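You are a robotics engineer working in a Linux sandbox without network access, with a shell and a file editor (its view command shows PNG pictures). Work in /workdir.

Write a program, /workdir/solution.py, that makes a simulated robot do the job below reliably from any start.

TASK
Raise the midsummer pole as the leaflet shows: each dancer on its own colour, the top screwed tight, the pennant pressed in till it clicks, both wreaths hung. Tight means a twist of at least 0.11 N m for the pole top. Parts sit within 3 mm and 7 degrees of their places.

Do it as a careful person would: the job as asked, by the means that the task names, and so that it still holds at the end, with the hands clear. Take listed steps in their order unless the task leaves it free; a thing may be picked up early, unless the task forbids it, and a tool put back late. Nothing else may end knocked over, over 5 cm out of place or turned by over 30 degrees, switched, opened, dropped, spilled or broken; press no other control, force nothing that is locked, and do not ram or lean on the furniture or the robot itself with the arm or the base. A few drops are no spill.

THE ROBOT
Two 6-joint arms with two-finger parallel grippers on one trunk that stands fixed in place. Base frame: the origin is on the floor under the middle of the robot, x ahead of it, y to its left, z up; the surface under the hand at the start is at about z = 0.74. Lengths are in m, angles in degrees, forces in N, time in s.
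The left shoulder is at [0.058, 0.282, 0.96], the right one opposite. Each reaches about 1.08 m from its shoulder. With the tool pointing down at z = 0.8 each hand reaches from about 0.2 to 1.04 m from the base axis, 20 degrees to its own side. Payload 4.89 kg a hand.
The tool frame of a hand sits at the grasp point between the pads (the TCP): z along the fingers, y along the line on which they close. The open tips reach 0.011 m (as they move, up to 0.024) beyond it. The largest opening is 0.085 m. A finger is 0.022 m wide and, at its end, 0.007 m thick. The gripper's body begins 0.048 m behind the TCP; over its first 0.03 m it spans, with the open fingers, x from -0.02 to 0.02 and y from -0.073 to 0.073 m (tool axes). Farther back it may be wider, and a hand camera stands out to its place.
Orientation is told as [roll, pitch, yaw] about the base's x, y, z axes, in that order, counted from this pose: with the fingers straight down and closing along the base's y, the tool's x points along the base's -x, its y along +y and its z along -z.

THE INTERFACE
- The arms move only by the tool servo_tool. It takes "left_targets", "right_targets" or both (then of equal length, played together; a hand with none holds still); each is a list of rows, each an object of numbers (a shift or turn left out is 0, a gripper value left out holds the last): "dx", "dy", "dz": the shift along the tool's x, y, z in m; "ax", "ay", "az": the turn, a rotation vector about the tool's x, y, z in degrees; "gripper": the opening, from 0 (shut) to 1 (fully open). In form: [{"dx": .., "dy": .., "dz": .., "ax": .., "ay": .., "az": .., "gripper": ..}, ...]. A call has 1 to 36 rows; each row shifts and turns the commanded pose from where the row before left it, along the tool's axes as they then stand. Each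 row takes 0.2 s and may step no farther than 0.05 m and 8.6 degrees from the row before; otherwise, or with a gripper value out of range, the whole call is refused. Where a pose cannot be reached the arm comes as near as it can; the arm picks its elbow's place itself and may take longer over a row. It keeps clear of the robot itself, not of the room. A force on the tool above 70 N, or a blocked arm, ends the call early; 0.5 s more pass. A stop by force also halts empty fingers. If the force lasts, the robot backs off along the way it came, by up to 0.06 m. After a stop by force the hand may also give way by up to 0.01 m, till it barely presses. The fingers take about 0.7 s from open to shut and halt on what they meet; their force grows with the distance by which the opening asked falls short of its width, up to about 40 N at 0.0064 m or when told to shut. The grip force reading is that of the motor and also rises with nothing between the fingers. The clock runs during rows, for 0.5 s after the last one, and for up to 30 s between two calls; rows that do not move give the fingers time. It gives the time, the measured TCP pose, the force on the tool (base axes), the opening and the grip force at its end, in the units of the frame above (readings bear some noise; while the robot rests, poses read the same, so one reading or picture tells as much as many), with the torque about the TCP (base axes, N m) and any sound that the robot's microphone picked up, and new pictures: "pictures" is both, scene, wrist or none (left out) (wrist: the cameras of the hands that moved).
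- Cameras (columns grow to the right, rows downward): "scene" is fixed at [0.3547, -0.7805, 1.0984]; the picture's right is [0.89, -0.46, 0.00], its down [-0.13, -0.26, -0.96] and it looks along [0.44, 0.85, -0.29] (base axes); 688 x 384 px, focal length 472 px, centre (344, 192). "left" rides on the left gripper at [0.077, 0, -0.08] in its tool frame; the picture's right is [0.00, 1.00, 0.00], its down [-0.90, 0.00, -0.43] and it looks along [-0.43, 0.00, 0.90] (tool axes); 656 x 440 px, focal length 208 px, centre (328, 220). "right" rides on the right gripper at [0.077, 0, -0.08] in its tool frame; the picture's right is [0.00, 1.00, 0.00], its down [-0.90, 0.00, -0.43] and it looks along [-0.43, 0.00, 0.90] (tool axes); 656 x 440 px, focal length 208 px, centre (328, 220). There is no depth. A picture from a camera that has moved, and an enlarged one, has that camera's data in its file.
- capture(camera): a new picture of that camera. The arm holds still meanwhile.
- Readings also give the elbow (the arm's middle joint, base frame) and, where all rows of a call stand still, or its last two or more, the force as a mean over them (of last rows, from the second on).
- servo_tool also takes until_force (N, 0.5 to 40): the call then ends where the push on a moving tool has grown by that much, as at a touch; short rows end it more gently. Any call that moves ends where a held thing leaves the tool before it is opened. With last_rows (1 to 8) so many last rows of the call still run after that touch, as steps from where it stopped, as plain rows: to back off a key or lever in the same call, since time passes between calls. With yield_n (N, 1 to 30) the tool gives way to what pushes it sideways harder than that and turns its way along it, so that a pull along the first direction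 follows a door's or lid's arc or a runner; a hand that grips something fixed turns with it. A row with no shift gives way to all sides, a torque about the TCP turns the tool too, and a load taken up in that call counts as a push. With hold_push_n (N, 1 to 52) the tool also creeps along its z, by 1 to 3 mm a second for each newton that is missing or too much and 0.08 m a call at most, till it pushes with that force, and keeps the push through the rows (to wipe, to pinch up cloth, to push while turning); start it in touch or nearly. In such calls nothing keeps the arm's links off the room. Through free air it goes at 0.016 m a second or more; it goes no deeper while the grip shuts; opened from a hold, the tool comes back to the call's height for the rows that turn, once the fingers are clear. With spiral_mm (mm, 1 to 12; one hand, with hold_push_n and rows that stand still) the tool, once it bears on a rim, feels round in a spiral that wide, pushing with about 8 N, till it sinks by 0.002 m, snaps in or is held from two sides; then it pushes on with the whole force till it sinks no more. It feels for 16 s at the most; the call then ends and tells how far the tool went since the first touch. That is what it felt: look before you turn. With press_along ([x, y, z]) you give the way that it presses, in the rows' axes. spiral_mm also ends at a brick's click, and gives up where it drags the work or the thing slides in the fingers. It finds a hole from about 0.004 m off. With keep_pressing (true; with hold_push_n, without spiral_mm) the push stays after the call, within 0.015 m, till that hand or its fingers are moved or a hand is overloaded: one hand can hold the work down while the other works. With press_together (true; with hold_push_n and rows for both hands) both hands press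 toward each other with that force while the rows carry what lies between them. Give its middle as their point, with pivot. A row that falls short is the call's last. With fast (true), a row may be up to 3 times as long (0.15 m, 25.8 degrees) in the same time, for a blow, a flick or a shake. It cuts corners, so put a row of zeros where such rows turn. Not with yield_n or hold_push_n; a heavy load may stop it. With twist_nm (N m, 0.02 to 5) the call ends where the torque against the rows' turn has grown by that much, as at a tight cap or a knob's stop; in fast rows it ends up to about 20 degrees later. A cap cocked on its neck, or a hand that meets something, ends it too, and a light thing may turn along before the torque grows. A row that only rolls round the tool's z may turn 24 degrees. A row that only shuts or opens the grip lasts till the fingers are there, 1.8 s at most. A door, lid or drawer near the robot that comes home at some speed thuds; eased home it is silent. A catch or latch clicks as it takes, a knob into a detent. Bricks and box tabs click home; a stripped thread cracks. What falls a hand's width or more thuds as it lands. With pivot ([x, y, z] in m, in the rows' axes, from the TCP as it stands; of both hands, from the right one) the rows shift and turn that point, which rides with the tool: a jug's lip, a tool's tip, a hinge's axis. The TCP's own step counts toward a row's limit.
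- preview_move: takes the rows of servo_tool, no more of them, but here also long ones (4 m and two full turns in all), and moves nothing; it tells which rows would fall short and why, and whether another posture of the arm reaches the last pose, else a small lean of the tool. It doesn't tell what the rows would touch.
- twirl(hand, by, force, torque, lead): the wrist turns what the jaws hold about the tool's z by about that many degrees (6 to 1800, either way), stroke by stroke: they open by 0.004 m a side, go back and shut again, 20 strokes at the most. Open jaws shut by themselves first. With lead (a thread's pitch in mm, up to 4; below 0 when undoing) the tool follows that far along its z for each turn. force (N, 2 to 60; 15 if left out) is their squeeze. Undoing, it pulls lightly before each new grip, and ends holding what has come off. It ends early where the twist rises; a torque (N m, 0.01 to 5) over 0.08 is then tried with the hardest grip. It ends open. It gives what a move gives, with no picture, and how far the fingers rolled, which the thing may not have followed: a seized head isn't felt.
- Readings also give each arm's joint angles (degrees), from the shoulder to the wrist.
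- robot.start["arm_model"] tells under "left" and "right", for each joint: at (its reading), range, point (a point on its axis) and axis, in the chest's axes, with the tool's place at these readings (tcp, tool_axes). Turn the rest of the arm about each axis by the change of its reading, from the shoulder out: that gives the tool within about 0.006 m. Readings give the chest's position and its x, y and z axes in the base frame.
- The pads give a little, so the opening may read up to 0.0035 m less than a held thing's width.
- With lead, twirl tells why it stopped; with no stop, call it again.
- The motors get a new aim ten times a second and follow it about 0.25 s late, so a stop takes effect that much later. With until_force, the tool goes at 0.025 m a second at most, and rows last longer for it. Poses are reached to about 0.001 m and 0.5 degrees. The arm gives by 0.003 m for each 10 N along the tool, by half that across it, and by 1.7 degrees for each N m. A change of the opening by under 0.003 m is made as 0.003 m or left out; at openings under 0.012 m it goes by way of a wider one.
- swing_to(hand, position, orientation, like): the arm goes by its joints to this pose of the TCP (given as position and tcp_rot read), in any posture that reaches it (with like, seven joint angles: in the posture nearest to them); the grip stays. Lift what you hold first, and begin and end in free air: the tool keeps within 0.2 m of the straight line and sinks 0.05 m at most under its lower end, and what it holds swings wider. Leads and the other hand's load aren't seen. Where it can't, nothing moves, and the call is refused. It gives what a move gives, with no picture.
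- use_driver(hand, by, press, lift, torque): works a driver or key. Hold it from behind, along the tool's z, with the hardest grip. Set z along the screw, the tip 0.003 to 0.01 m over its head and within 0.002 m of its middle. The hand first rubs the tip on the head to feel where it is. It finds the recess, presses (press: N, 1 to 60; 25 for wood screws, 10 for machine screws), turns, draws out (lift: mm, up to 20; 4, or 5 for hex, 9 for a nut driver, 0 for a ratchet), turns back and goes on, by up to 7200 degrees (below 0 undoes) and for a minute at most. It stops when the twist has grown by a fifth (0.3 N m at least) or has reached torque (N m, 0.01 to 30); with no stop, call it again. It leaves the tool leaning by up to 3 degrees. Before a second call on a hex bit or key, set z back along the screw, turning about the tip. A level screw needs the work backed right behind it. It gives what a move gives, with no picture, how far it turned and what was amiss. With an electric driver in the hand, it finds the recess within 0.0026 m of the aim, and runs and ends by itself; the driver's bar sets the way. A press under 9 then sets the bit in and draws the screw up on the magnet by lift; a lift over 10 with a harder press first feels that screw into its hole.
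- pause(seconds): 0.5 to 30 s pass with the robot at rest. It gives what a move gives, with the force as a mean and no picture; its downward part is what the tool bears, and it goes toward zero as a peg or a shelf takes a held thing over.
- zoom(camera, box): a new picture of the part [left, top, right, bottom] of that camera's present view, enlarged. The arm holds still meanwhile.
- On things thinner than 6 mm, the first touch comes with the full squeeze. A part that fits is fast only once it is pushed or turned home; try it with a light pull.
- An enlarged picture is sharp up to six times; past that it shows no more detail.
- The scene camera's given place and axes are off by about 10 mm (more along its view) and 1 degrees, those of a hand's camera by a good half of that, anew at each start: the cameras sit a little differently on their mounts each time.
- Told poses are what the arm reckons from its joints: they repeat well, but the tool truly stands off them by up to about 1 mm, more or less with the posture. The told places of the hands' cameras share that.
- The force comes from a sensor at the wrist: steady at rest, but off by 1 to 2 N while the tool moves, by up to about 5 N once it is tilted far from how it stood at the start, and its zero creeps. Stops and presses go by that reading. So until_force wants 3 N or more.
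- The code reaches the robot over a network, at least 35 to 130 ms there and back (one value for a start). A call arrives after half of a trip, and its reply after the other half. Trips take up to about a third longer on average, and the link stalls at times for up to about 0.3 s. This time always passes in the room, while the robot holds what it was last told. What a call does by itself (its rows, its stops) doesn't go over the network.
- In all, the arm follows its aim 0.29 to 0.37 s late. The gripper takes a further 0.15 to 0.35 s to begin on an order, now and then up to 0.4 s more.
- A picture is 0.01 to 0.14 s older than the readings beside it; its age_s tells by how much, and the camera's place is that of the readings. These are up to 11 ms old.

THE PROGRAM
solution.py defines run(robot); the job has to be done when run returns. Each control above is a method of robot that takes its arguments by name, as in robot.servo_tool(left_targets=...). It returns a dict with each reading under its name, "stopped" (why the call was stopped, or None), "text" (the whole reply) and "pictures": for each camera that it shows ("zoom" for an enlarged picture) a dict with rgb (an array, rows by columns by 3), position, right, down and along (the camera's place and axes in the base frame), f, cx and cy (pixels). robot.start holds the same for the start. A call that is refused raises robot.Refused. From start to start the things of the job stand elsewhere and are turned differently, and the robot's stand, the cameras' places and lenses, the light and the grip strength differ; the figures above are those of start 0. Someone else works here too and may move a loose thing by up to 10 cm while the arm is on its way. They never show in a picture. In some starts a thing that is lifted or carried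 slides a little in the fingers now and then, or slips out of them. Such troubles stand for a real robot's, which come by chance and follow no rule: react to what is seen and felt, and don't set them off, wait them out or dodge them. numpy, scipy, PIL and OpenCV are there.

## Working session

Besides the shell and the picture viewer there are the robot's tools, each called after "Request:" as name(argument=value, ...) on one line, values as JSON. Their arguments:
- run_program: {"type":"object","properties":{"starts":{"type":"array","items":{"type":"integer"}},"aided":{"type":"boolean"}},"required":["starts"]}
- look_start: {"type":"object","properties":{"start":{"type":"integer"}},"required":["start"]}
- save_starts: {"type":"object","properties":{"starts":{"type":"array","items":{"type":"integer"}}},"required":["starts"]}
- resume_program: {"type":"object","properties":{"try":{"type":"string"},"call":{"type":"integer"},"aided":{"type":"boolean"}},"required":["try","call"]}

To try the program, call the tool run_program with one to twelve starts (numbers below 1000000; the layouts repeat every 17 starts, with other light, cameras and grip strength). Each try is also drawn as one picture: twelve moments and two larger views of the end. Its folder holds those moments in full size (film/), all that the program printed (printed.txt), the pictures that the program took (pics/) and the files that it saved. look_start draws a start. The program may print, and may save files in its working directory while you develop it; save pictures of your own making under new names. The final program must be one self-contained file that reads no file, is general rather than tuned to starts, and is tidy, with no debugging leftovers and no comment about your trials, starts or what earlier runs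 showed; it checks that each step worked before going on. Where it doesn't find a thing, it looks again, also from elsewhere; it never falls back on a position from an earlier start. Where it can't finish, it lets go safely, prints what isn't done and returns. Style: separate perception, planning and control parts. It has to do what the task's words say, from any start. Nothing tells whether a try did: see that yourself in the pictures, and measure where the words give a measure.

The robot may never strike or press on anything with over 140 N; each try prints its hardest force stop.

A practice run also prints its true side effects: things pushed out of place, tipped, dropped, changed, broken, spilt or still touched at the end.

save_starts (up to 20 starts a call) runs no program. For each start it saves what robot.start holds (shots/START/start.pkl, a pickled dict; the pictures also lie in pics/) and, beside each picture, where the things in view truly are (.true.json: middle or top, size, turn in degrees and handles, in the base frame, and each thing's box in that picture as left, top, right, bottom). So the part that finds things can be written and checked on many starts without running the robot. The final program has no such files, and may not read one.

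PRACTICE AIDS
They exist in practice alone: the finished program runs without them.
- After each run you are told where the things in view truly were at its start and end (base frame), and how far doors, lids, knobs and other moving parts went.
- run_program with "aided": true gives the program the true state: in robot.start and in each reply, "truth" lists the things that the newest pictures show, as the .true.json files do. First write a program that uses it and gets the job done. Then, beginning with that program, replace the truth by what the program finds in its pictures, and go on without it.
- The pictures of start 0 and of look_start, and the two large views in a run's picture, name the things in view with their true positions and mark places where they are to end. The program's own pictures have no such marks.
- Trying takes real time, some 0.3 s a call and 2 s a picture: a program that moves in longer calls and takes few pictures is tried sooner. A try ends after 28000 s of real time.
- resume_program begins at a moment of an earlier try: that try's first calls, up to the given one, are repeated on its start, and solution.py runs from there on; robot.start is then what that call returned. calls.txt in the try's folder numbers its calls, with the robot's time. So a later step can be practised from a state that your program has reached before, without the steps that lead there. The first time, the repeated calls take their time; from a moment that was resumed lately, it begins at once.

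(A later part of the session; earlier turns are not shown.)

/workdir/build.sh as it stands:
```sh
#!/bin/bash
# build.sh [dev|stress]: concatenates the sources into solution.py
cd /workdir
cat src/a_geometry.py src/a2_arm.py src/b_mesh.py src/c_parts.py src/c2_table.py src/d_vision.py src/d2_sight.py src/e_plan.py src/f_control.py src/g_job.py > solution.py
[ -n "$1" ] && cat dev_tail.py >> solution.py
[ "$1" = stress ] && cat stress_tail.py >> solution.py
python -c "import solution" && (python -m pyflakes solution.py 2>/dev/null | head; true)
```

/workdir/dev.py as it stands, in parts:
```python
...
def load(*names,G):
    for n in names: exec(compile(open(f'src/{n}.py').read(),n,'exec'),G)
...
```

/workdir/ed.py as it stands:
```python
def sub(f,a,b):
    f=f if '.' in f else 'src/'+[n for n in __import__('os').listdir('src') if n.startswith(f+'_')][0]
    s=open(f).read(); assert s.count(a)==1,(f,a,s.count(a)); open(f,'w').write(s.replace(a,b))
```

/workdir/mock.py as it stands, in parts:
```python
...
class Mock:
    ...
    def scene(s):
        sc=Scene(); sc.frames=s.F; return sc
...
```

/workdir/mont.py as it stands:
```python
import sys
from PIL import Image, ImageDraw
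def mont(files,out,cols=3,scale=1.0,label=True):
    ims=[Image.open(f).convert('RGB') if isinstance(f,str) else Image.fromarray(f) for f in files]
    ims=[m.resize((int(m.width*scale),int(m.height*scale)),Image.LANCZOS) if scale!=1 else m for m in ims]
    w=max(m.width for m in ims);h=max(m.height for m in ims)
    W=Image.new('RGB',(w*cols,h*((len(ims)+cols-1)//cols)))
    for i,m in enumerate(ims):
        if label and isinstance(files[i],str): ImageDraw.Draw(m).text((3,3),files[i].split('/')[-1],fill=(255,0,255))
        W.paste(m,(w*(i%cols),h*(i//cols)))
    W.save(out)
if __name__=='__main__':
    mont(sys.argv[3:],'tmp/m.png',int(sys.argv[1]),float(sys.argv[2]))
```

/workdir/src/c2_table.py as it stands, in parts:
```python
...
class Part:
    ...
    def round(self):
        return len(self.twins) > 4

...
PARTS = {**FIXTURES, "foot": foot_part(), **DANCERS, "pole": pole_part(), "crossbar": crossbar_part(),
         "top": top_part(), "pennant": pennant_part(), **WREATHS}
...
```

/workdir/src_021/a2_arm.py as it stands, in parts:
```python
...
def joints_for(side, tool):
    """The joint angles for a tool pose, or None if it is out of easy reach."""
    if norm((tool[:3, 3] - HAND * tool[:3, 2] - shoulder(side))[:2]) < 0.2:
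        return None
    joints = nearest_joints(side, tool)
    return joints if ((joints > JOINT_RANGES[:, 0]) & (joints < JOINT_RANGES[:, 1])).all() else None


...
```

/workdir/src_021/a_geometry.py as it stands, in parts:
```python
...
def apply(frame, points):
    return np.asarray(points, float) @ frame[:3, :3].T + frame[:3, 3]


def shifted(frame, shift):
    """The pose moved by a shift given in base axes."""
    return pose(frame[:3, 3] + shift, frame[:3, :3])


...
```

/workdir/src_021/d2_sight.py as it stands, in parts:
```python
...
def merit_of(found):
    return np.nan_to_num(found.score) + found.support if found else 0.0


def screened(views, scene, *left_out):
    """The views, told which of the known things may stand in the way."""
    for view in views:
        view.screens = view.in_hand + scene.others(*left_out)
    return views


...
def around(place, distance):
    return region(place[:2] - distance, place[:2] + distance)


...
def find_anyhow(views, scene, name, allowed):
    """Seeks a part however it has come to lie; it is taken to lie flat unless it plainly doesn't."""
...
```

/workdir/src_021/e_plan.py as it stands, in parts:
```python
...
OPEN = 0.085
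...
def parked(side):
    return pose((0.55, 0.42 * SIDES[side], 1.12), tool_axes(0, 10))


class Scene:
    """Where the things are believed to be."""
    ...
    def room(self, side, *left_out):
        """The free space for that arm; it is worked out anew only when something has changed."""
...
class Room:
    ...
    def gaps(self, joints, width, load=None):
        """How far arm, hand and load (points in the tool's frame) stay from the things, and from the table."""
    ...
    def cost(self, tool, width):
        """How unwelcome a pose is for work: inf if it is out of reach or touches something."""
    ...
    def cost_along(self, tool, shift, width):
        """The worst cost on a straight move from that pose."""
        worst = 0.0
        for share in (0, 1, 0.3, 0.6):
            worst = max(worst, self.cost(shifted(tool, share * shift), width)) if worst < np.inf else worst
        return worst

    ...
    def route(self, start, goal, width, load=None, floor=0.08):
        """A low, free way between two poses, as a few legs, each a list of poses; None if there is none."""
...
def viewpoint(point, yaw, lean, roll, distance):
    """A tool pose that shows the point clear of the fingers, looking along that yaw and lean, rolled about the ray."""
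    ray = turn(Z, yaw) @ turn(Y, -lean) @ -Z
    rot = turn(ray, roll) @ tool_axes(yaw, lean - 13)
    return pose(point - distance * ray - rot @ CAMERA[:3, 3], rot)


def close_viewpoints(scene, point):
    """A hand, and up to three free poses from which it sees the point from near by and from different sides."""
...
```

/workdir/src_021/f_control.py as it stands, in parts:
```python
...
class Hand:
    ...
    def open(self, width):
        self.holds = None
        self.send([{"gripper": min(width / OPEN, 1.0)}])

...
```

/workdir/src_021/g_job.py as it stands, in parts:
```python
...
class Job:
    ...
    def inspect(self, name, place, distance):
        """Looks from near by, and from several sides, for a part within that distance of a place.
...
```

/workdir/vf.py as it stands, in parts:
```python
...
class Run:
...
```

```bash
cd /workdir; ls runs | tail -8; grep -n "no free way" runs/021_start4/trace.txt | head -3; n=$(grep -n "no free way" runs/021_start4/trace.txt | head -1 | cut -d: -f1); sed -n "$((n-14)),$((n+6))p" runs/021_start4/trace.txt | cut -c1-170; cat t38.py; cat src/a2_arm.py
```

```text
020_start1
020_start3
020_start5
020_start7
021_start0
021_start2
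021_start4
021_start6
291: 317  732.7       MISHAP the left arm finds no free way
305: 335  769.8       MISHAP the left arm finds no free way
319: 353  807.7       MISHAP the left arm finds no free way
 297  692.1 take_stock
 297  692.1   survey 
 300  701.1     travel right [700.0 -330.0 1100.0]  ->  lean 16 roll -4
 304  706.2     travel right [700.0 -70.0 1100.0]  ->  lean 16 roll 19
 310  716.7     travel left [700.0 190.0 1100.0]  ->  lean 16 roll -9
 313  720.8     travel left [700.0 470.0 1100.0]  ->  lean 16 roll 18
 315  720.8   forget_moved 
 315  720.8     ~ find foot sup 0.59 sc 0.88 at [781.9 -49.6 755.6] yaw 90 zz 1.00
 315  720.8   seek   
 315  720.8     ~ find left wreath sup 0.74 sc 0.91 at [897.7 181.4 746.2] yaw 54 zz 0.07
 315  720.8     = far left wreath off [0.7 0.4 -0.8] tilt 86 true 86
 315  720.8 make_sure left wreath
 315  720.8   inspect left wreath [897.7 181.4 746.2] 0.071
 316  732.7     travel left [897.8 180.7 865.4]  ->  lean 15 roll 78
 317  732.7       MISHAP the left arm finds no free way
 317  732.7 empty_hands
 317  732.7 take_stock
 317  732.7   survey 
 319  740.9     travel right [700.0 -330.0 1100.0]  ->  lean 16 roll -4
 323  746.0     travel right [700.0 -70.0 1100.0]  ->  lean 16 roll 19
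 328  755.3     travel left [700.0 190.0 1100.0]  ->  lean 16 roll -9
from vf import *
import time
def sh(c):
    if c is None: return None
    if isinstance(c,Drag): return 'drag %.1f %s %s'%(c.cost,c.side,c.shift*1e3)
    return 'carry %.1f %s w%.0f tilt%.0f goalzz %.2f'%(c.cost,c.side,c.grip.width*1e3,angle_between(c.grip.tool[:3,2],-Z),c.goal[2,2])
def plan(sc,n):
    t=time.process_time(); print(n,'home',sh(carry_home(sc,n,limit=7)),'| aside',sh(carry_aside(sc,n)),'| twice',sh(carry_aside(sc,n,twice=True)),'|',sh(best_drag(sc,n)),'%.0f s'%(time.process_time()-t))
    side,tools=close_viewpoints(sc,apply(sc.frames[n],PARTS[n].model.centre)); print('  views',side,[(round(norm((t@CAMERA)[:3,3]-sc.frames[n][:3,3]),2),round(angle_between(t[:3,2],-Z))) for t in tools])
def rep(r,n): return r and ('%.2f %.2f'%(r.support,r.score),apply(r.frame,PARTS[n].model.centre)*1e3,round(angle_between(r.frame[:3,2],Z)),round(heading(r.frame[:3,2])))
R=Run('020_start7'); sc=Scene(); sc.frames=dict(R.frames); sc.table=sc.frames['foot'][2,3]; n='yellow dancer'; sc.frames.pop(n)
sc.fitted=[d for d in DANCERS if d!=n]
sc.frames[n]=find_tumbled(screened([R.view(c) for c in (155,159,164,167)],sc),sc,n,around(np.array([.66,0]),.06)).frame; plan(sc,n)
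R=Run('020_start3'); sc=Scene(); sc.frames=dict(R.frames); sc.table=sc.frames['foot'][2,3]; n='purple dancer'; sc.frames.pop('red dancer')
f=R.at(231)[0]; sc.frames[n]=f['out']; sc.frames['foot']=R.at(367)[0]['frame']; sc.frames['foot'][:2,3]=(.7713,-.0503); sc.fitted=['white dancer']; sc.frames['white dancer']=sc.seats('white dancer')[0][0]; plan(sc,n)
n='yellow dancer'; sc.frames.pop(n,None); sc.frames.pop('purple dancer')
calls=[i for i,e in enumerate(R.log) if e[0]=='zoom' and 166<i<182]; t=time.process_time()
print(rep(find_anywhere([R.view(c) for c in calls],sc,n,True),n),time.process_time()-t,[ (t['centre'],t['tilt']) for t in R.log[calls[-2]][2]['truth'] if 'dancer' in t['name']])
t=time.process_time(); print(rep(find_anyhow(screened([R.view(c) for c in (403,)],sc),sc,n,around(np.array([.76,.1]),.06)),n),time.process_time()-t)
R=Run('019_start42'); sc=Scene(); sc.frames={k:v for k,v in R.frames.items() if k in FIXTURES or k=='foot'}; sc.table=sc.frames['foot'][2,3]; n='left wreath'
f=R.at(292)[0]; t=time.process_time(); print(rep(find_anyhow(screened([R.view(292)],sc),sc,n,around(f['out'][:3,3],.06)),n),time.process_time()-t)

# =============================================================================
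# KINEMATICS of the arms
# =============================================================================
SIDES = {"left": 1, "right": -1}
UPPER_ARM, FOREARM, WRIST_ASIDE, WRIST, HAND = 0.425, 0.392, 0.134, 0.1, 0.242
JOINT_RANGES = np.array([(-110, 110), (-60, 105), (14, 150), (-55, 265), (-62, 62), (-171, 171)])


def other_side(side):
    return "left" if side == "right" else "right"


def shoulder(side):
    return np.array([0.06, 0.42 * SIDES[side], 0.96])


def nearest_joints(side, tool):
    """The joint angles that come nearest to a tool pose, with the elbow up."""
    along = tool[:3, 2]
    wrist = tool[:3, 3] - HAND * along - shoulder(side)
    swing = heading(wrist) + np.degrees(np.arcsin(SIDES[side] * WRIST_ASIDE / max(norm(wrist[:2]), WRIST_ASIDE)))
    ahead, aside = level(swing), level(swing + 90)
    cock, lean = np.arcsin(np.clip(along @ aside, -1, 1)), np.arctan2(along @ ahead, -along[2])
    out, up = wrist @ ahead - WRIST * np.cos(lean), wrist[2] - WRIST * np.sin(lean)
    bend = np.arccos(np.clip((out ** 2 + up ** 2 - UPPER_ARM ** 2 - FOREARM ** 2) / (2 * UPPER_ARM * FOREARM), -1, 1))
    lift = np.arctan2(out, up) - np.arctan2(FOREARM * np.sin(bend), UPPER_ARM + FOREARM * np.cos(bend))
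    link = np.cos(lean) * ahead + np.sin(lean) * Z
    roll = np.arctan2(link @ tool[:3, 1], -link @ tool[:3, 0])
    return np.r_[swing, np.degrees([lift, bend, lift + bend + lean, cock, roll])]


def joints_for(side, tool):
    """The joint angles for a tool pose, or None if it is out of easy reach."""
    if norm((tool[:3, 3] - HAND * tool[:3, 2] - shoulder(side))[:2]) < 0.2:
        return None
    joints = nearest_joints(side, tool)
    return joints if ((joints > JOINT_RANGES[:, 0]) & (joints < JOINT_RANGES[:, 1])).all() else None


def arm_at(side, joints):
    """The tool's pose at these joint angles, and the two ends of each link near it."""
    swing, lift, bend, pitch, cock, roll = joints
    plane = turn(Z, swing)
    elbow = shoulder(side) + UPPER_ARM * plane @ turn(Y, lift)[:, 2]
    knuckle = elbow + FOREARM * plane @ turn(Y, lift + bend)[:, 2]
    wrist_axes = plane @ turn(Y, lift + bend - pitch)
    link, inward = wrist_axes[:, 0], -SIDES[side] * plane[:, 1]
    bracket = knuckle + WRIST_ASIDE * inward
    wrist = bracket + WRIST * link
    rot = wrist_axes @ turn(X, cock) @ DOWN @ turn(Z, roll)
    links = [(elbow, knuckle), (knuckle - 0.035 * inward, bracket), (bracket - 0.01 * link, wrist),
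             (wrist - 0.015 * rot[:, 2], wrist + 0.09 * rot[:, 2])]
    return pose(wrist + HAND * rot[:, 2], rot), np.array(links)


def corrected(side, tool, errors):
    """Where the tool stands that is told to be at that pose, if the joints' readings have these errors."""
    joints = nearest_joints(side, tool)
    return tool @ inverse(arm_at(side, joints)[0]) @ arm_at(side, joints + errors)[0]
```

```bash
cd /workdir; export OMP_NUM_THREADS=1 OPENBLAS_NUM_THREADS=1
cat > t39.py <<'E'
from vf import *
R=Run('021_start4'); L=pickle.load(open('runs/021_start4/log.pkl','rb')); s=[s for s in L['seeks'] if s['kind']=='far'][-1]
sc=Scene(); sc.frames=dict(s['frames']); sc.fitted=s['fitted']; sc.table=s['table']; sc.frames[s['name']]=s['out']
p=apply(s['out'],PARTS[s['name']].model.centre); side,tools=close_viewpoints(sc,p); room=sc.room(side)
for t in tools: print(side,t[:3,3].round(3),joints_for(side,t).round(),np.round(room.gaps(joints_for(side,t),OPEN),4),np.round(room.gaps(joints_for(side,t),.014),4))
for a in [parked(side)]+tools:
    print([room.route(a,b,.014) is not None for b in [parked(side)]+tools])
print({n:f[:3,3].round(3) for n,f in sc.frames.items()})
E
python t39.py
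```

```text
left [0.9  0.18 0.86] [ -3.  57.  47. 108. -15.  77.] [0.02 0.11] [0.02 0.1 ]Traceback (most recent call last):
  File "/workdir/t39.py", line 5, in <module>
    for t in tools: print(side,t[:3,3].round(3),joints_for(side,t).round(),np.round(room.gaps(joints_for(side,t),OPEN),4),np.round(room.gaps(joints_for(side,t),.014),4))
                                                ^^^^^^^^^^^^^^^^^^^^^^^^
AttributeError: 'NoneType' object has no attribute 'round'
```

```bash
cd /workdir; export OMP_NUM_THREADS=1 OPENBLAS_NUM_THREADS=1
python - <<'E'
from ed import sub
sub('e','''            tools = (viewpoint(point, ahead + yaw * share, lean + more, 0, distance)
                     for distance in (0.2, 0.25, 0.31, 0.38) for share, more in ((1, 0), (0.8, 12), (0.5, 22), (0.3, 35)))
            chosen += itertools.islice((tool for tool in tools if room.cost(shifted(tool, -0.02 * Z), OPEN) < 1.5), 1)
''','''            tools = (viewpoint(point, ahead + yaw * share, lean + more, 0, far) for far in (0.2, 0.25, 0.31, 0.38)
                     for share, more in ((1, 0), (0.8, 12), (0.5, 22), (0.3, 35)))
            chosen += itertools.islice((tool for tool in tools if room.cost_along(tool, -0.02 * Z, OPEN) < 1.9), 1)
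''')
sub('e','''        options += itertools.islice((tool for tool in tools if room.cost(shifted(tool, -0.01 * Z), OPEN) < 1.2), 1)
''','''        options += itertools.islice((tool for tool in tools if room.cost(shifted(tool, -0.01 * Z), OPEN) < 1.2
                                     and joints_for(side, tool) is not None), 1)
''')
sub('g','''        found = find_anyhow(screened(views, scene), scene, name, around(place, distance))
        if merit_of(found) > 1.1:''','''        found = views and find_anyhow(screened(views, scene), scene, name, around(place, distance))
        if merit_of(found) > 1.1:''')
sub('g','''        model = PARTS[name].model
        place = apply(self.scene.frames[name], model.centre)
        if not self.inspect(name, place, model.radius + 0.035):
            self.scene.mirages.append((name, place))''','''        scene, model = self.scene, PARTS[name].model
        place, scene.vague = apply(scene.frames[name], model.centre), scene.vague - {name}
        if not self.inspect(name, place, model.radius + 0.035):
            scene.mirages.append((name, place))''')
sub('e','''    middle, options = apply(frame, part.model.centre), []
    for angle, distance in itertools.product(range(0, 360, 20), (0.02, 0.04, 0.065, 0.09)):''','''    middle, options = apply(frame, part.model.centre), []
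    wanted = 0.03 + 0.02 * (scene.failures.count(("drag", name)) + ("crossbar" in scene.fitted))
    for angle, distance in itertools.product(range(0, 360, 20), (0.02, 0.04, 0.065, 0.09)):''')
sub('e','''            options.append((100 * passing * distance + 120 * max(0, 0.03 - free) + 8 * distance + rolling + 20 * away, shift))
''','''            cost = (100 * passing + 8) * distance + 120 * max(0, wanted - free) + rolling + 20 * away
            options.append((cost, shift))
''')
E
./build.sh dev; python t39.py; (time python pd.py 1 8 pennant) 2>&1 | tail -20
```

```text
left [0.9  0.18 0.86] [ -3.  57.  47. 108. -15.  77.] [0.02 0.11] [0.02 0.1 ]
left [0.91 0.18 0.86] [ -7.  57.  48. 114.  -1.   9.] [0.02 0.11] [0.02 0.1 ]
left [0.9  0.18 0.86] [-11.  58.  48. 113.  13. -59.] [0.02 0.11] [0.02 0.1 ]
[True, True, True, True]
[True, True, True, True]
[True, True, True, True]
[True, True, True, True]
{'leaflet': array([ 1.02, -0.17,  0.74]), 'rack': array([ 0.81, -0.3 ,  0.74]), 'stand': array([0.81, 0.32, 0.74]), 'feeder': array([0.81, 0.57, 0.74]), 'foot': array([ 0.78, -0.05,  0.74]), 'crossbar': array([ 0.7 , -0.25,  0.74]), 'right wreath': array([0.68, 0.01, 0.75]), 'pole': array([ 0.81, -0.34,  0.75]), 'pennant': array([ 0.81, -0.26,  0.74]), 'top': array([ 0.86, -0.4 ,  0.75]), 'blue dancer': array([ 0.77, -0.1 ,  0.76]), 'yellow dancer': array([ 0.82, -0.08,  0.76]), 'white dancer': array([ 0.82, -0.02,  0.76]), 'red dancer': array([ 0.73, -0.05,  0.76]), 'purple dancer': array([0.77, 0.  , 0.76]), 'left wreath': array([0.89, 0.19, 0.75])}
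pennant 8 at781,-157 pennant:r4.1w6(1,90)
pennant 6 at783,-72 pennant:r4.7w6(1,90)
pennant 1 at767,-84 DRAGr5.1(45)90mm pennant:r4.0w6(1,90)
pennant 4 at779,-181 pennant:r4.3w6(1,90)
pennant 9 at740,-114 DRAGr2.9(15)65mm pennant:l3.7w6(1,90)
pennant 8 at743,-115 DRAGr3.4(30)40mm pennant:r4.4w6(1,90)
pennant 14 at789,-215 pennant:r3.6w6(1,90)
pennant 12 at720,-137 DRAGr4.2(30)65mm pennant:r3.6w6(1,90)

real	2m51.955s
user	2m24.392s
sys	0m0.194s
```

```bash
cd /workdir; n=$(grep -n "met something" runs/021_start0/trace.txt | head -1 | cut -d: -f1); sed -n "$((n-25)),$((n+6))p" runs/021_start0/trace.txt | cut -c1-190; grep -n "white dancer" runs/021_start0/trace.txt | cut -c1-170 | tail -30
```

```text
 404  973.5 fit_in pole carry(0.1 right w20 c0.0 tilt0 sp16 goal[709 69 744])
 404  973.5   grasp right pole carry(0.1 right w20 c0.0 tilt0 sp16 goal[709 69 744])
 407  986.2     travel right [810.0 -290.4 975.6]  ->  lean 0 roll -11
 408  987.6     look_again right pole
 409  987.6       ~ keyed pole sup 0.97/0.96 sc 0.96 at [810.2 -290.0 745.7] d [0.0 0.8 -0.0] [0.1 0.0 0.0]
 411  994.0     feel [0.0 0.0 -80.0] 5 -> 0 at[810.5 -290.3 895.9] F[0.0 0.5 0.7] M[-0.06 0.03 0.00] w36.5
 412  995.4     shut ->  at[810.5 -290.3 895.8] F[0.1 0.3 0.8] M[-0.06 0.03 0.00] w20.4
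 412  995.4   lift right pole 
 413  997.9     feel [0.0 0.0 33.5] 12 -> 0 at[810.4 -290.4 928.8] F[0.1 0.2 0.2] M[-0.03 0.04 -0.03] w20.4
 413  997.9   insert right  [709.2 69.4 893.6]
 415 1005.0     travel right [709.6 69.3 975.3]  ->  lean 0 roll 15
 416 1005.0     ~ hand pole sup 0.92/0.84 sc 0.73 at [710.0 69.2 823.7] d [-0.6 -0.4 1.1] [-0.0 -0.1 0.1]
 417 1005.0     ~ level foot sup 0.99/0.99 sc 0.98 at [709.0 69.4 739.3] d [-0.2 0.1 0.0] [0.0 0.0 -0.1]
 419 1011.8     ~ hand pole sup 0.88/0.80 sc 0.73 at [709.6 69.3 775.2] d [-0.0 -0.3 -0.0] [0.1 -0.0 0.0]
 420 1011.8     ~ level foot sup 1.00/1.00 sc 0.98 at [709.0 69.3 739.3] d [0.0 -0.1 0.1] [-0.0 -0.1 0.0]
 422 1015.5     trim [708.8 69.7 915.5] ->  err[0.2 -0.0 0.1] 0.3
 423 1018.9     feel [0.0 -0.0 -25.5] 4 0.002 -> 1 at[709.1 69.7 894.8] F[0.1 0.2 1.6] M[-0.02 0.04 -0.01] w20.4
 426 1023.4   ~ level foot sup 0.87/0.87 sc 0.94 at [708.9 69.3 739.4] d [-0.1 -0.1 0.0] [0.0 0.0 -0.0]
 427 1023.4   ~ keyed pole sup 0.93/0.90 sc 0.95 at [709.4 69.5 743.9] d [0.5 0.2 -0.0] [0.1 -0.1 0.0]
 427 1023.4 fit_in crossbar carry(0.6 right w20 c0.0 tilt0 sp16 goal[709 69 911])
 427 1023.4   grasp right crossbar carry(0.6 right w20 c0.0 tilt0 sp16 goal[709 69 911])
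 428 1029.9     travel right [714.0 -315.3 815.6]  ->  lean 0 roll 35
 429 1031.2     look_again right crossbar
 430 1031.2       ~ level crossbar sup 0.95/0.90 sc 0.96 at [713.9 -315.3 739.3] d [-0.0 -0.1 0.0] [-0.0 -0.0 0.0]
 432 1036.3     feel [0.0 -0.0 -50.0] 5 -> 1 at[713.1 -315.6 769.1] F[0.4 0.6 1.7] M[-0.06 0.05 0.02] w36.0
 432 1036.3     MISHAP the fingers met something on their way
 432 1036.3 empty_hands
 434 1039.8 take_stock
 434 1039.8   survey 
 436 1045.2     travel right [700.0 -330.0 1100.0]  ->  lean 16 roll -4
 439 1048.9     travel right [700.0 -70.0 1100.0]  ->  lean 16 roll 19
 443 1056.9     travel left [700.0 190.0 1100.0]  ->  lean 16 roll -9
91:  94  265.3     look_again left white dancer
92:  95  265.3       ~ level white dancer sup 0.94/0.92 sc 0.82 at [650.9 174.8 739.2] d [-0.0 0.1 0.0] [0.0 0.1 -0.0]
95:  98  272.1   lift left white dancer 
99: 102  280.0     ~ hand white dancer sup 0.89/0.87 sc 0.52 at [751.7 101.0 825.8] d [-0.1 -0.1 -0.2] [-0.2 0.1 0.0]
101: 105  282.8     ~ hand white dancer sup 0.87/0.88 sc 0.59 at [751.2 102.2 785.1] d [0.1 0.1 -0.1] [-0.2 0.0 0.0]
106: 115  295.6   ~ seat white dancer sup 0.97/0.96 sc 0.92 at [751.2 102.1 761.4] d [-0.2 0.3 0.0] [0.0 0.2 -0.0]
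107: 115  295.6 turn_dancer white dancer
606: 687 1591.3     ~ level white dancer sup 0.35/0.40 sc 0.11 at [752.0 101.6 761.2] d [0.7 0.4 -0.0] [0.0 -0.0 -0.0]
607: 687 1591.3     ~ find white dancer sup 0.08 sc 0.65 at [954.0 -258.2 765.3] yaw 0 zz 1.00
608: 687 1591.3     ~ tumbled white dancer 4 None cpu 13
609: 687 1591.3     = far white dancer off [202.0 -297.2 -22.7] tilt 0 true 0
636: 718 1684.4         ~ level white dancer sup 0.24/0.22 sc 0.11 at [751.6 102.3 761.2] d [0.1 1.2 -0.0] [0.0 0.0 -0.0]
637: 718 1684.4         ~ find white dancer None
638: 718 1684.4         ~ tumbled white dancer 4 None cpu 13
665: 751 1780.4         ~ level white dancer sup 0.38/0.41 sc 0.17 at [751.4 102.1 761.2] d [0.3 0.8 -0.0] [0.0 -0.0 -0.0]
692: 786 1863.1         ~ level white dancer sup 0.37/0.43 sc 0.11 at [751.6 101.3 761.2] d [0.4 -0.0 0.0] [-0.0 0.0 0.0]
693: 786 1863.1         ~ find white dancer None
694: 786 1863.1         ~ tumbled white dancer 4 None cpu 13
721: 819 1957.5         ~ level white dancer sup 0.33/0.37 sc 0.14 at [751.6 101.1 761.2] d [0.4 0.1 -0.0] [0.0 -0.0 -0.0]
722: 819 1957.5         ~ find white dancer sup 0.10 sc 0.63 at [952.5 -253.9 765.3] yaw 0 zz 1.00
723: 819 1957.5         ~ tumbled white dancer 4 None cpu 13
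724: 819 1957.5         = far white dancer off [200.5 -292.9 -22.7] tilt 0 true 0
745: 841 2027.0     ~ level white dancer sup 0.32/0.39 sc 0.20 at [752.2 101.6 761.2] d [0.9 0.1 -0.0] [-0.0 -0.0 0.0]
746: 841 2027.0     ~ find white dancer sup 0.11 sc 0.61 at [951.8 -251.0 765.3] yaw 0 zz 1.00
747: 841 2027.0     ~ tumbled white dancer 4 None cpu 13
748: 841 2027.0     = far white dancer off [199.8 -290.0 -22.7] tilt 0 true 0
760: 856 2071.5     ~ level white dancer sup 0.33/0.36 sc 0.18 at [752.0 101.3 761.2] d [0.6 0.0 -0.0] [0.0 -0.0 -0.0]
761: 856 2071.5     ~ find white dancer None
762: 856 2071.5     ~ tumbled white dancer 4 None cpu 13
774: 873 2118.0     ~ level white dancer sup 0.41/0.48 sc 0.19 at [751.8 101.2 761.2] d [0.6 0.0 -0.0] [0.0 -0.0 -0.0]
```

```bash
cd /workdir; python - <<'E'
import pickle
L=pickle.load(open('runs/021_start0/log.pkl','rb'))['log']
for i in (430,431,432,433):
    n,k,o=L[i]; print(i,n,str(k)[:200]); print([l for l in o['text'].split('\n') if not l.startswith(('left','chest'))])
E
python vf.py 021_start0 429; n=$(grep -n "met something" runs/021_start0/trace.txt | head -1 | cut -d: -f1); sed -n "$((n+6)),$((n+32))p" runs/021_start0/trace.txt | cut -c1-190; grep -c "met something" runs/01[6-9]*/trace.txt runs/02*/trace.txt | grep -v ":0"
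```

```text
430 servo_tool {'right_targets': [{'dx': 4.549310527846018e-06, 'dy': -9.749309309031728e-05, 'dz': -1.4573346810320409e-05, 'ax': -0.0010919947484292136, 'ay': -0.02659348809485371, 'az': -0.006107145308878324}, {'
['time: 1032.8', 'right_position: [0.7132, -0.3157, 0.8166]', 'right_tcp_rot: [-0.4, 0.1, -37.9]', 'right_wrist_force: [-0.1, 0.0, 0.8]', 'right_mean force: [0.05, 0.1, 0.84]', 'right_moment: [0.0, 0.01, 0.0]', 'right_opening: 0.036', 'right_gripper_force: 0.0', 'right_joint angles: [-2.5, 35.2, 0.0, 94.0, 129.0, 90.3, 35.4]', 'right_elbow: [0.305, -0.4239, 1.3071]', "right joints allow a turn about the tool's z of: [140.0, -210.0]"]
431 servo_tool {'right_targets': [{'dx': 0.0, 'dy': 0.0, 'dz': 0.0038461538461538325, 'ax': 0.0, 'ay': 0.0, 'az': 0.0}, {'dx': -1.1102230246251565e-16, 'dy': -2.7755575615628914e-17, 'dz': 0.0038461538461538325, 'ax
['time: 1036.3', 'right_position: [0.713, -0.3156, 0.7702]', 'right_tcp_rot: [-0.4, 0.1, -37.9]', 'right_wrist_force: [0.4, 0.6, 1.7]', 'right_moment: [-0.06, 0.05, 0.02]', 'right_opening: 0.036', 'right_gripper_force: 0.1', 'right_joint angles: [-2.5, 39.5, 0.0, 95.2, 134.3, 90.3, 35.4]', 'right_elbow: [0.3299, -0.4249, 1.288]', "right joints allow a turn about the tool's z of: [140.0, -210.0]", "stopped in row 13 (right hand): the force on the tool changed by as much as was asked; the commanded pose now lies on the row's line, as far along as the tool got"]
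432 servo_tool {'right_targets': [{'gripper': 0.4223529411764706}]}
['time: 1037.2', 'right_position: [0.713, -0.3157, 0.7704]', 'right_tcp_rot: [-0.4, 0.1, -37.9]', 'right_wrist_force: [0.6, 0.3, 1.8]', 'right_mean force: [0.5, 0.5, 1.81]', 'right_moment: [-0.04, 0.07, 0.01]', 'right_opening: 0.036', 'right_gripper_force: 0.0', 'right_joint angles: [-2.5, 39.4, 0.0, 95.2, 134.4, 90.3, 35.4]', 'right_elbow: [0.3299, -0.4249, 1.288]', "right joints allow a turn about the tool's z of: [140.0, -210.0]"]
433 servo_tool {'right_targets': [{'dx': 0.0, 'dy': 2.7755575615628914e-17, 'dz': -0.0019322857971888485, 'ax': 0.0, 'ay': 0.0, 'az': 0.0}, {'dx': 1.1102230246251565e-16, 'dy': -5.551115123125783e-17, 'dz': -0.00579
['time: 1039.8', 'right_position: [0.7128, -0.3158, 0.8165]', 'right_tcp_rot: [-0.4, 0.1, -37.9]', 'right_wrist_force: [0.4, 0.3, 0.0]', 'right_mean force: [0.4, 0.3, 0.34]', 'right_moment: [-0.04, 0.06, -0.02]', 'right_opening: 0.036', 'right_gripper_force: 0.1', 'right_joint angles: [-2.5, 35.3, 0.0, 94.0, 129.0, 90.3, 35.4]', 'right_elbow: [0.305, -0.4239, 1.3068]', "right joints allow a turn about the tool's z of: [140.0, -210.0]"]
 443 1056.9     travel left [700.0 190.0 1100.0]  ->  lean 16 roll -9
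 446 1060.9     travel left [700.0 470.0 1100.0]  ->  lean 16 roll 18
 448 1060.9   forget_moved 
 448 1060.9     ~ find foot sup 0.68 sc 0.90 at [709.1 69.4 755.3] yaw 91 zz 1.00
 448 1060.9     ~ level crossbar sup 0.00/0.00 sc 0.00 at [713.7 -315.6 739.3] d [-0.3 -0.3 0.0] [-0.0 -0.0 -0.7]
 448 1060.9   seek   
 448 1060.9     ~ find crossbar sup 0.91 sc 0.95 at [762.6 -388.2 745.2] yaw 142 zz 1.00
 448 1060.9     = far crossbar off [-0.4 -1.2 -0.8] tilt 0 true 0
 448 1060.9 make_sure crossbar
 448 1060.9   inspect crossbar [762.6 -388.2 745.2] 0.1197
 451 1078.1     travel right [762.9 -388.9 864.4]  ->  lean 15 roll 57
 453 1082.2     travel right [819.0 -385.7 850.1]  ->  lean 13 roll -9
 455 1086.3     travel right [762.8 -387.6 864.4]  ->  lean 15 roll -81
 456 1086.3     ~ find crossbar sup 1.00 sc 0.96 at [762.8 -387.6 745.2] yaw 142 zz 1.00
 456 1086.3     = close crossbar off [-0.2 -0.6 -0.8] tilt 0 true 0
 456 1086.3 fit_in crossbar carry(0.6 right w20 c0.0 tilt0 sp16 goal[709 69 911])
 456 1086.3   grasp right crossbar carry(0.6 right w20 c0.0 tilt0 sp16 goal[709 69 911])
 457 1094.7     travel right [762.8 -387.5 815.5]  ->  lean 0 roll 30
 458 1095.6     look_again right crossbar
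 459 1095.6       ~ level crossbar sup 0.94/0.91 sc 0.96 at [762.7 -387.9 739.2] d [-0.0 -0.4 0.0] [-0.0 -0.1 0.1]
 461 1100.5     feel [-0.0 -0.1 -50.0] 5 -> 0 at[763.2 -388.2 765.9] F[0.0 0.2 0.8] M[-0.04 0.02 0.00] w36.0
 462 1101.8     shut ->  at[763.2 -388.2 765.8] F[0.0 0.3 0.9] M[-0.07 0.02 0.00] w19.9
 462 1101.8   lift right crossbar 
 463 1104.6     feel [0.0 0.0 40.0] 12 -> 0 at[763.1 -387.9 806.2] F[0.3 -0.2 0.3] M[0.01 0.05 -0.03] w19.9
 463 1104.6   insert right  [709.4 69.4 937.5]
 463 1104.6       DROP crossbar [710.1 -248.7 986.9]
 464 1110.2       !! ['heard: thud']
runs/016_start4/trace.txt:1
runs/020_start3/trace.txt:5
runs/021_start0/trace.txt:1Traceback (most recent call last):
  File "/workdir/vf.py", line 38, in <module>
    if not fs: ims.append(R.view(int(c)-1).raw); continue
                          ~~~~~~^^^^^^^^^^
  File "/workdir/vf.py", line 18, in view
    name,k,out=s.log[call]; side=k['camera']; pic=dict(list(out['pictures'].values())[0]); pic['rgb']=np.array(Image.open(s.files[call]).convert('RGB'))
                                 ~^^^^^^^^^^
KeyError: 'camera'
```

View /workdir/tmp/m.png

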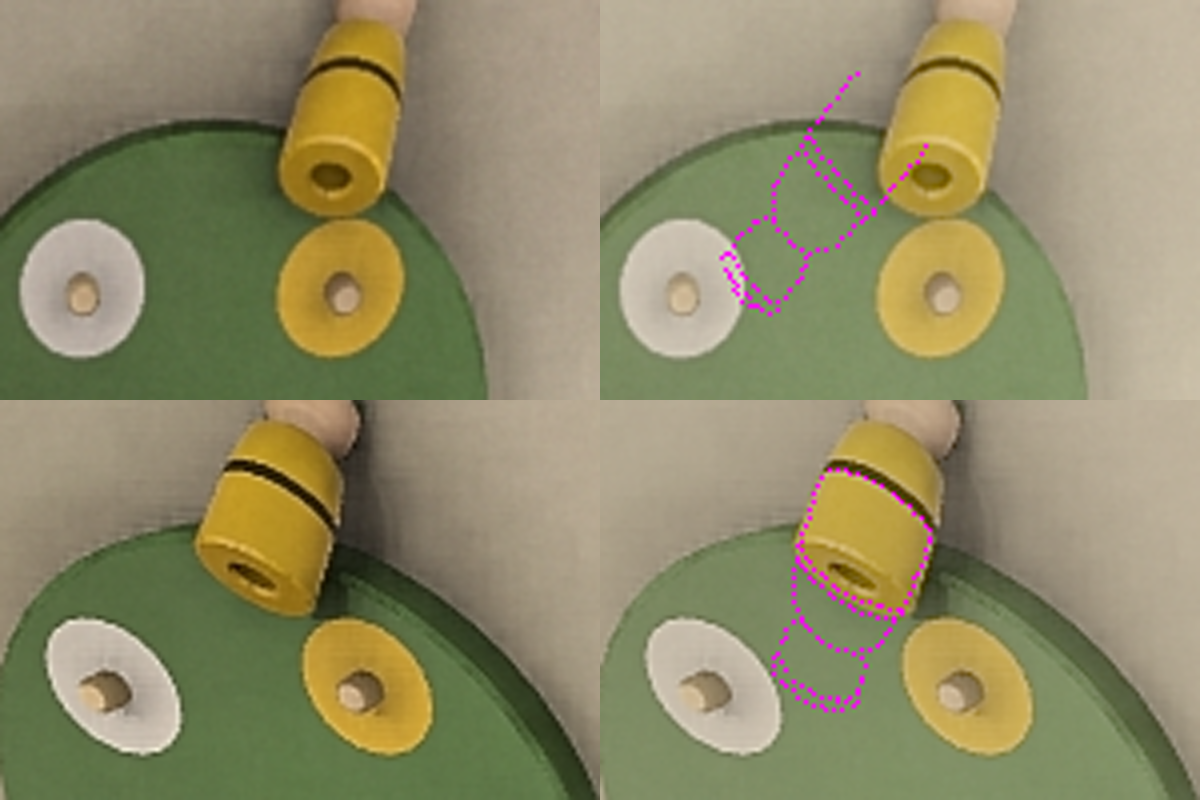

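```bash
cd /workdir; export OMP_NUM_THREADS=1 OPENBLAS_NUM_THREADS=1
./build.sh dev; (time python mock.py 8 drop:pennant) 2>&1 | tail -8; grep -n -A45 "slipped" tmp/mock8/trace.txt | grep -v travel | cut -c1-160 | head -70
```

```text
Not done: fitting the right wreath
at ['388', '462']
sim 952 cpu 220 calls 549
facing [0, 1, 0, 0, 1] fitted 10 screwed 1332

real	4m24.524s
user	3m36.784s
sys	0m4.836s
384: 388  701.1       MISHAP the pennant slipped out of the fingers
385- 388  701.1 empty_hands
386- 388  701.1 take_stock
387- 388  701.1   survey 
392- 401  719.2   forget_moved 
393- 401  719.2     ~ find foot sup 0.67 sc 0.88 at [729.3 -9.6 756.9] yaw -90 zz 1.00
394- 401  719.2   seek   
395- 401  719.2     ~ find pennant sup 0.87 sc 0.93 at [837.7 -214.6 743.3] yaw 173 zz 0.02
396- 401  719.2 make_sure pennant
397- 401  719.2   inspect pennant [837.7 -214.6 743.3] 0.07605
401- 408  733.4     ~ find pennant sup 0.99 sc 0.99 at [837.8 -214.8 743.4] yaw 173 zz 0.02
402- 408  733.4 fit_in pennant carry(5.1 right w6 c3.0 tilt90 sp8 goal[730 -9 964])
403- 408  733.4   grasp right pennant carry(5.1 right w6 c3.0 tilt90 sp8 goal[730 -9 964])
405- 410  741.8     look_again right pennant
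406- 411  741.8       ~ level pennant sup 0.99/0.99 sc 1.00 at [865.6 -186.7 743.9] d [-0.1 0.1 -0.0] [0.0 0.0 -0.0]
407- 413  746.0     feel [-0.1 -0.9 -50.0] 5 -> 0 at[863.3 -203.1 767.0] F[0.0 0.0 0.0] M[0.00 0.00 0.00] w14.0
408- 414  747.9     feel [-0.0 -0.0 -6.0] 3 0.001 -> 0 at[863.4 -203.1 761.0] F[0.0 0.0 0.0] M[0.00 0.00 0.00] w14.0
409- 415  749.2     shut ->  at[863.4 -203.1 761.0] F[0.0 0.0 0.0] M[0.00 0.00 0.00] w6.0
410- 415  749.2   lift right pennant 
411- 416  751.3     feel [0.0 0.0 31.0] 12 -> 0 at[863.4 -203.1 792.0] F[0.0 0.0 0.0] M[0.00 0.00 0.00] w6.0
412- 416  751.3   insert right  [707.0 -8.4 981.4]
414- 418  759.0     ~ hand pennant sup 0.94/0.93 sc 0.89 at [729.4 -9.4 1004.5] d [-0.1 0.1 0.0] [-0.0 0.0 -0.1]
415- 419  759.0     ~ level foot sup 0.00/0.00 sc 0.00 at [729.3 -9.6 740.8] d [0.0 0.0 0.0] [0.0 0.0 0.0]
416- 421  760.7     ~ hand pennant sup 0.94/0.93 sc 0.90 at [729.4 -9.4 993.4] d [0.0 0.1 0.0] [0.0 0.0 0.1]
417- 422  760.7     ~ seat top sup 0.67/0.65 sc 0.95 at [729.7 -9.7 924.8] d [0.2 -0.2 0.0] [-0.0 0.1 0.0]
418- 424  763.5     trim [713.3 -9.1 999.4] ->  err[0.1 0.0 -0.0] 0.0
419- 425  765.8     feel [-0.1 -0.0 -17.0] 4 0.002 -> 1 at[713.3 -9.1 983.4] F[0.0 0.0 0.0] M[0.00 0.00 0.00] w6.0
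420- 428  769.6   ~ seat pennant sup 0.96/0.88 sc 0.97 at [728.6 -9.9 970.4] d [-1.3 -0.2 0.0] [-0.3 0.0 0.3]
421- 428  769.6 press_pennant
423- 431  778.2   ~ seat top sup 0.95/0.95 sc 0.95 at [729.4 -10.1 924.8] d [-0.3 -0.4 0.0] [-0.1 -0.0 0.0]
424- 432  779.5   shut ->  at[729.1 -9.5 1107.8] F[0.0 0.0 0.0] M[0.00 0.00 0.00] w0.0
425- 433  782.0   trim [729.6 -10.0 1063.7] ->  err[0.1 -0.0 0.0] 0.1
426- 434  783.1   feel [-0.0 -0.0 -16.0] 4 0.002 -> 1 at[729.7 -10.0 1060.1] F[0.0 0.0 0.0] M[0.00 0.00 0.00] w0.0
427- 434  783.1   press_home left
428- 435  784.0     !! ['heard: snap']
429- 438  787.6   ~ seat pennant sup 0.96/0.96 sc 0.96 at [729.5 -10.2 964.4] d [-0.1 -0.2 0.0] [0.1 0.1 -0.6]
```

```bash
cd /workdir; sed -n '430,$p' tmp/mock8/trace.txt | grep -v "travel" | cut -c1-170 | head -70; tail -22 tmp/mock8/trace.txt | cut -c1-170
```

```text
 438  787.6 fit_in left wreath carry(0.3 left w56 c0.0 tilt86 sp16 goal[729 63 884])
 438  787.6   grasp left left wreath carry(0.3 left w56 c0.0 tilt86 sp16 goal[729 63 884])
 440  793.6     look_again left left wreath
 441  793.6       ~ level left wreath sup 0.97/0.97 sc 0.99 at [702.1 301.4 748.4] d [0.1 0.1 -0.0] [0.0 0.1 0.0]
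 443  797.8     feel [-0.1 0.0 -50.0] 5 -> 0 at[702.2 301.7 763.8] F[0.0 0.0 0.0] M[0.00 0.00 0.00] w72.0
 444  799.1     shut ->  at[702.2 301.7 763.8] F[0.0 0.0 0.0] M[0.00 0.00 0.00] w56.0
 444  799.1   lift left left wreath 
 445  801.2     feel [0.0 0.0 30.0] 12 -> 0 at[702.1 301.7 793.8] F[0.0 0.0 0.0] M[0.00 0.00 0.00] w56.0
 445  801.2   insert left  [714.0 62.9 885.1]
 447  806.3     ~ hand left wreath sup 0.95/0.94 sc 0.99 at [729.1 104.3 884.1] d [-0.0 -0.1 0.1] [-0.0 0.1 0.0]
 448  806.3     ~ level foot sup 0.82/0.73 sc nan at [731.6 -10.3 740.8] d [2.3 -0.7 0.0] [-0.0 -0.0 -0.9]
 450  808.0     ~ hand left wreath sup 0.95/0.94 sc 0.99 at [729.2 93.4 884.0] d [-0.0 -0.0 0.0] [0.0 0.0 -0.0]
 451  808.0     ~ shaken crossbar sup 1.00/1.00 sc 0.98 at [729.8 -10.0 913.1] d [0.4 -0.6 -0.1] [-0.1 0.2 0.2]
 452  809.9     trim [713.6 81.9 884.8] ->  err[-0.0 0.2 0.1] 0.1
 453  811.6     feel [0.1 -11.0 0.0] 4 0.002 -> 0 at[713.7 71.1 884.9] F[0.0 0.0 0.0] M[0.00 0.00 0.00] w56.0
 454  812.5     rest ->  at[713.7 71.1 884.9] F[0.0 0.0 0.0] M[0.00 0.00 0.00] w56.0
 455  812.5       ~ shaken crossbar sup 0.99/0.99 sc 0.98 at [729.7 -10.0 913.1] d [-0.1 0.1 0.0] [-0.0 0.0 -0.0]
 455  812.5     crossbar_shift left [5.5 -1000.0 2.1] -> -9.658e-05 
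 456  814.0     feel [0.0 -8.5 0.0] 4 0.002 -> 0 at[713.8 62.6 884.9] F[0.0 0.0 0.0] M[0.00 0.00 0.00] w56.0
 457  814.9     rest ->  at[713.8 62.6 884.9] F[0.0 0.0 0.0] M[0.00 0.00 0.00] w56.0
 458  814.9       ~ shaken crossbar sup 1.00/1.00 sc 0.98 at [729.9 -10.1 913.4] d [0.1 -0.1 0.3] [0.1 0.0 -0.1]
 458  814.9     crossbar_shift left [5.5 -1000.0 2.1] -> 0.0001027 
 462  820.4   ~ any left wreath sup 0.00/0.00 sc 0.00 at [729.9 60.1 879.8] d [0.8 -2.1 -0.8] [1.5 1.4 -0.0]
 462  820.4   ~ any left wreath sup 0.00/0.00 sc 0.00 at [735.8 61.8 881.3] d [-0.4 -0.4 0.7] [0.1 -0.2 -0.1]
 462  820.4   ~ any left wreath sup 0.00/0.00 sc 0.00 at [732.3 67.9 881.3] d [-0.4 -0.3 0.6] [-0.0 -0.2 -0.1]
 462  820.4   ~ any left wreath sup 0.00/0.00 sc 0.00 at [725.1 68.3 881.6] d [-0.6 0.1 0.9] [-0.8 -0.1 -0.5]
 462  820.4   ~ any left wreath sup 0.00/0.00 sc 0.00 at [722.0 60.3 881.0] d [-0.2 -1.9 0.3] [1.7 -0.1 0.1]
 462  820.4   ~ any left wreath sup 0.00/0.00 sc 0.00 at [725.0 56.0 881.8] d [-0.7 -0.2 1.1] [-0.3 -0.3 -0.3]
 462  820.4   ~ any left wreath sup 0.00/0.00 sc 0.00 at [731.8 56.1 882.2] d [-0.9 -0.0 1.5] [-0.6 -0.5 -0.4]
 462  820.4   MISHAP the left wreath is not in its place
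 462  820.4 empty_hands
 462  820.4 take_stock
 462  820.4   survey 
 476  842.2   forget_moved 
 476  842.2     ~ find foot sup 0.63 sc 0.87 at [729.6 -10.1 756.8] yaw -90 zz 1.00
 476  842.2   seek   
 476  842.2     ~ find left wreath None
 476  842.2     ~ tumbled left wreath 4 sup 0.48 sc 0.61 at [715.7 49.7 763.3] zz 0.02 cpu 33
 476  842.2 make_sure left wreath
 476  842.2   inspect left wreath [860.1 150.0 749.0] 0.071
 482  853.7     ~ find left wreath sup 0.97 sc 0.98 at [860.0 150.0 747.6] yaw -170 zz 0.07
 482  853.7 fit_in left wreath carry(1.7 left w56 c1.0 tilt76 sp16 goal[730 62 884])
 482  853.7   grasp left left wreath carry(1.7 left w56 c1.0 tilt76 sp16 goal[730 62 884])
 484  859.1     look_again left left wreath
 485  859.1       ~ level left wreath sup 0.99/0.99 sc 0.99 at [861.4 143.0 747.1] d [-0.0 0.5 0.1] [0.1 0.0 -0.1]
 487  863.3     feel [1.6 -8.5 -49.2] 5 -> 0 at[861.5 143.2 764.0] F[0.0 0.0 0.0] M[0.00 0.00 0.00] w72.0
 488  864.6     shut ->  at[861.5 143.2 764.0] F[0.0 0.0 0.0] M[0.00 0.00 0.00] w56.0
 488  864.6   lift left left wreath 
 489  866.7     feel [0.0 0.0 30.0] 12 -> 0 at[861.4 143.2 794.0] F[0.0 0.0 0.0] M[0.00 0.00 0.00] w56.0
 489  866.7   insert left  [712.9 61.5 884.9]
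 491  874.2     ~ hand left wreath sup 0.98/0.98 sc 0.98 at [729.1 103.2 883.8] d [0.1 -0.0 -0.4] [-0.0 -0.1 -0.0]
 492  874.2     ~ level foot sup 0.67/0.71 sc nan at [731.4 -10.1 740.8] d [1.8 -0.1 0.0] [-0.0 -0.0 -0.3]
 494  875.9     ~ hand left wreath sup 0.99/0.99 sc 0.98 at [729.4 92.1 883.7] d [0.1 -0.0 -0.2] [0.0 0.0 0.0]
 495  875.9     ~ shaken crossbar sup 0.99/1.00 sc 0.98 at [729.7 -10.1 913.1] d [-0.5 0.6 0.0] [-0.0 0.1 0.1]
 496  877.8     trim [712.7 81.4 885.3] ->  err[-0.0 0.2 0.1] 0.1
 497  879.5     feel [0.1 -11.0 0.0] 4 0.002 -> 0 at[712.8 70.6 885.4] F[0.0 0.0 0.0] M[0.00 0.00 0.00] w56.0
 498  880.4     rest ->  at[712.8 70.6 885.4] F[0.0 0.0 0.0] M[0.00 0.00 0.00] w56.0
 499  880.4       ~ shaken crossbar sup 1.00/1.00 sc 0.98 at [729.7 -9.9 913.1] d [0.0 0.2 -0.0] [0.0 0.0 -0.0]
 499  880.4     crossbar_shift left [5.2 -1000.0 1.3] -> -0.0001524 
 500  881.9     feel [0.0 -8.4 0.0] 4 0.002 -> 0 at[712.8 62.1 885.4] F[0.0 0.0 0.0] M[0.00 0.00 0.00] w56.0
 501  882.8     rest ->  at[712.8 62.1 885.4] F[0.0 0.0 0.0] M[0.00 0.00 0.00] w56.0
 502  882.8       ~ shaken crossbar sup 1.00/1.00 sc 0.98 at [729.8 -10.2 913.3] d [0.1 -0.1 0.1] [0.0 0.1 -0.0]
 502  882.8     crossbar_shift left [5.2 -1000.0 1.3] -> 0.0001218 
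 506  888.3   ~ any left wreath sup 0.98/0.98 sc 0.99 at [729.9 62.3 881.3] d [0.9 0.1 0.6] [0.2 -0.2 -0.3]
 506  888.3 free_up right wreath
 506  888.3 empty_hands
 506  888.3 take_stock
 506  888.3   survey 
 520  910.1   forget_moved 
 520  910.1     ~ find foot sup 0.60 sc 0.86 at [729.6 -10.1 756.9] yaw -90 zz 1.00
 520  910.1   survey 
 522  915.7     travel right [700.0 -330.0 1100.0] ->  lean 16 roll -4
 525  919.0     travel right [700.0 -70.0 1100.0] ->  lean 16 roll 19
 529  926.2     travel left [700.0 190.0 1100.0] ->  lean 16 roll -9
 532  929.7     travel left [700.0 470.0 1100.0] ->  lean 16 roll 18
 534  929.7   forget_moved 
 534  929.7     ~ find foot sup 0.60 sc 0.86 at [729.6 -10.1 756.9] yaw -90 zz 1.00
 534  929.7   seek   
 534  929.7 free_up right wreath
 534  929.7 empty_hands
 534  929.7 take_stock
 534  929.7   survey 
 536  935.3     travel right [700.0 -330.0 1100.0] ->  lean 16 roll -4
 539  938.6     travel right [700.0 -70.0 1100.0] ->  lean 16 roll 19
 543  945.8     travel left [700.0 190.0 1100.0] ->  lean 16 roll -9
 546  949.3     travel left [700.0 470.0 1100.0] ->  lean 16 roll 18
 548  949.3   forget_moved 
 548  949.3     ~ find foot sup 0.59 sc 0.86 at [729.6 -10.1 756.9] yaw -90 zz 1.00
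 548  949.3   seek   
 548  949.3 free_up right wreath
 548  949.3 empty_hands
 549  952.0 travel left [550.0 420.0 1120.0] ->  lean 10 roll 17
```

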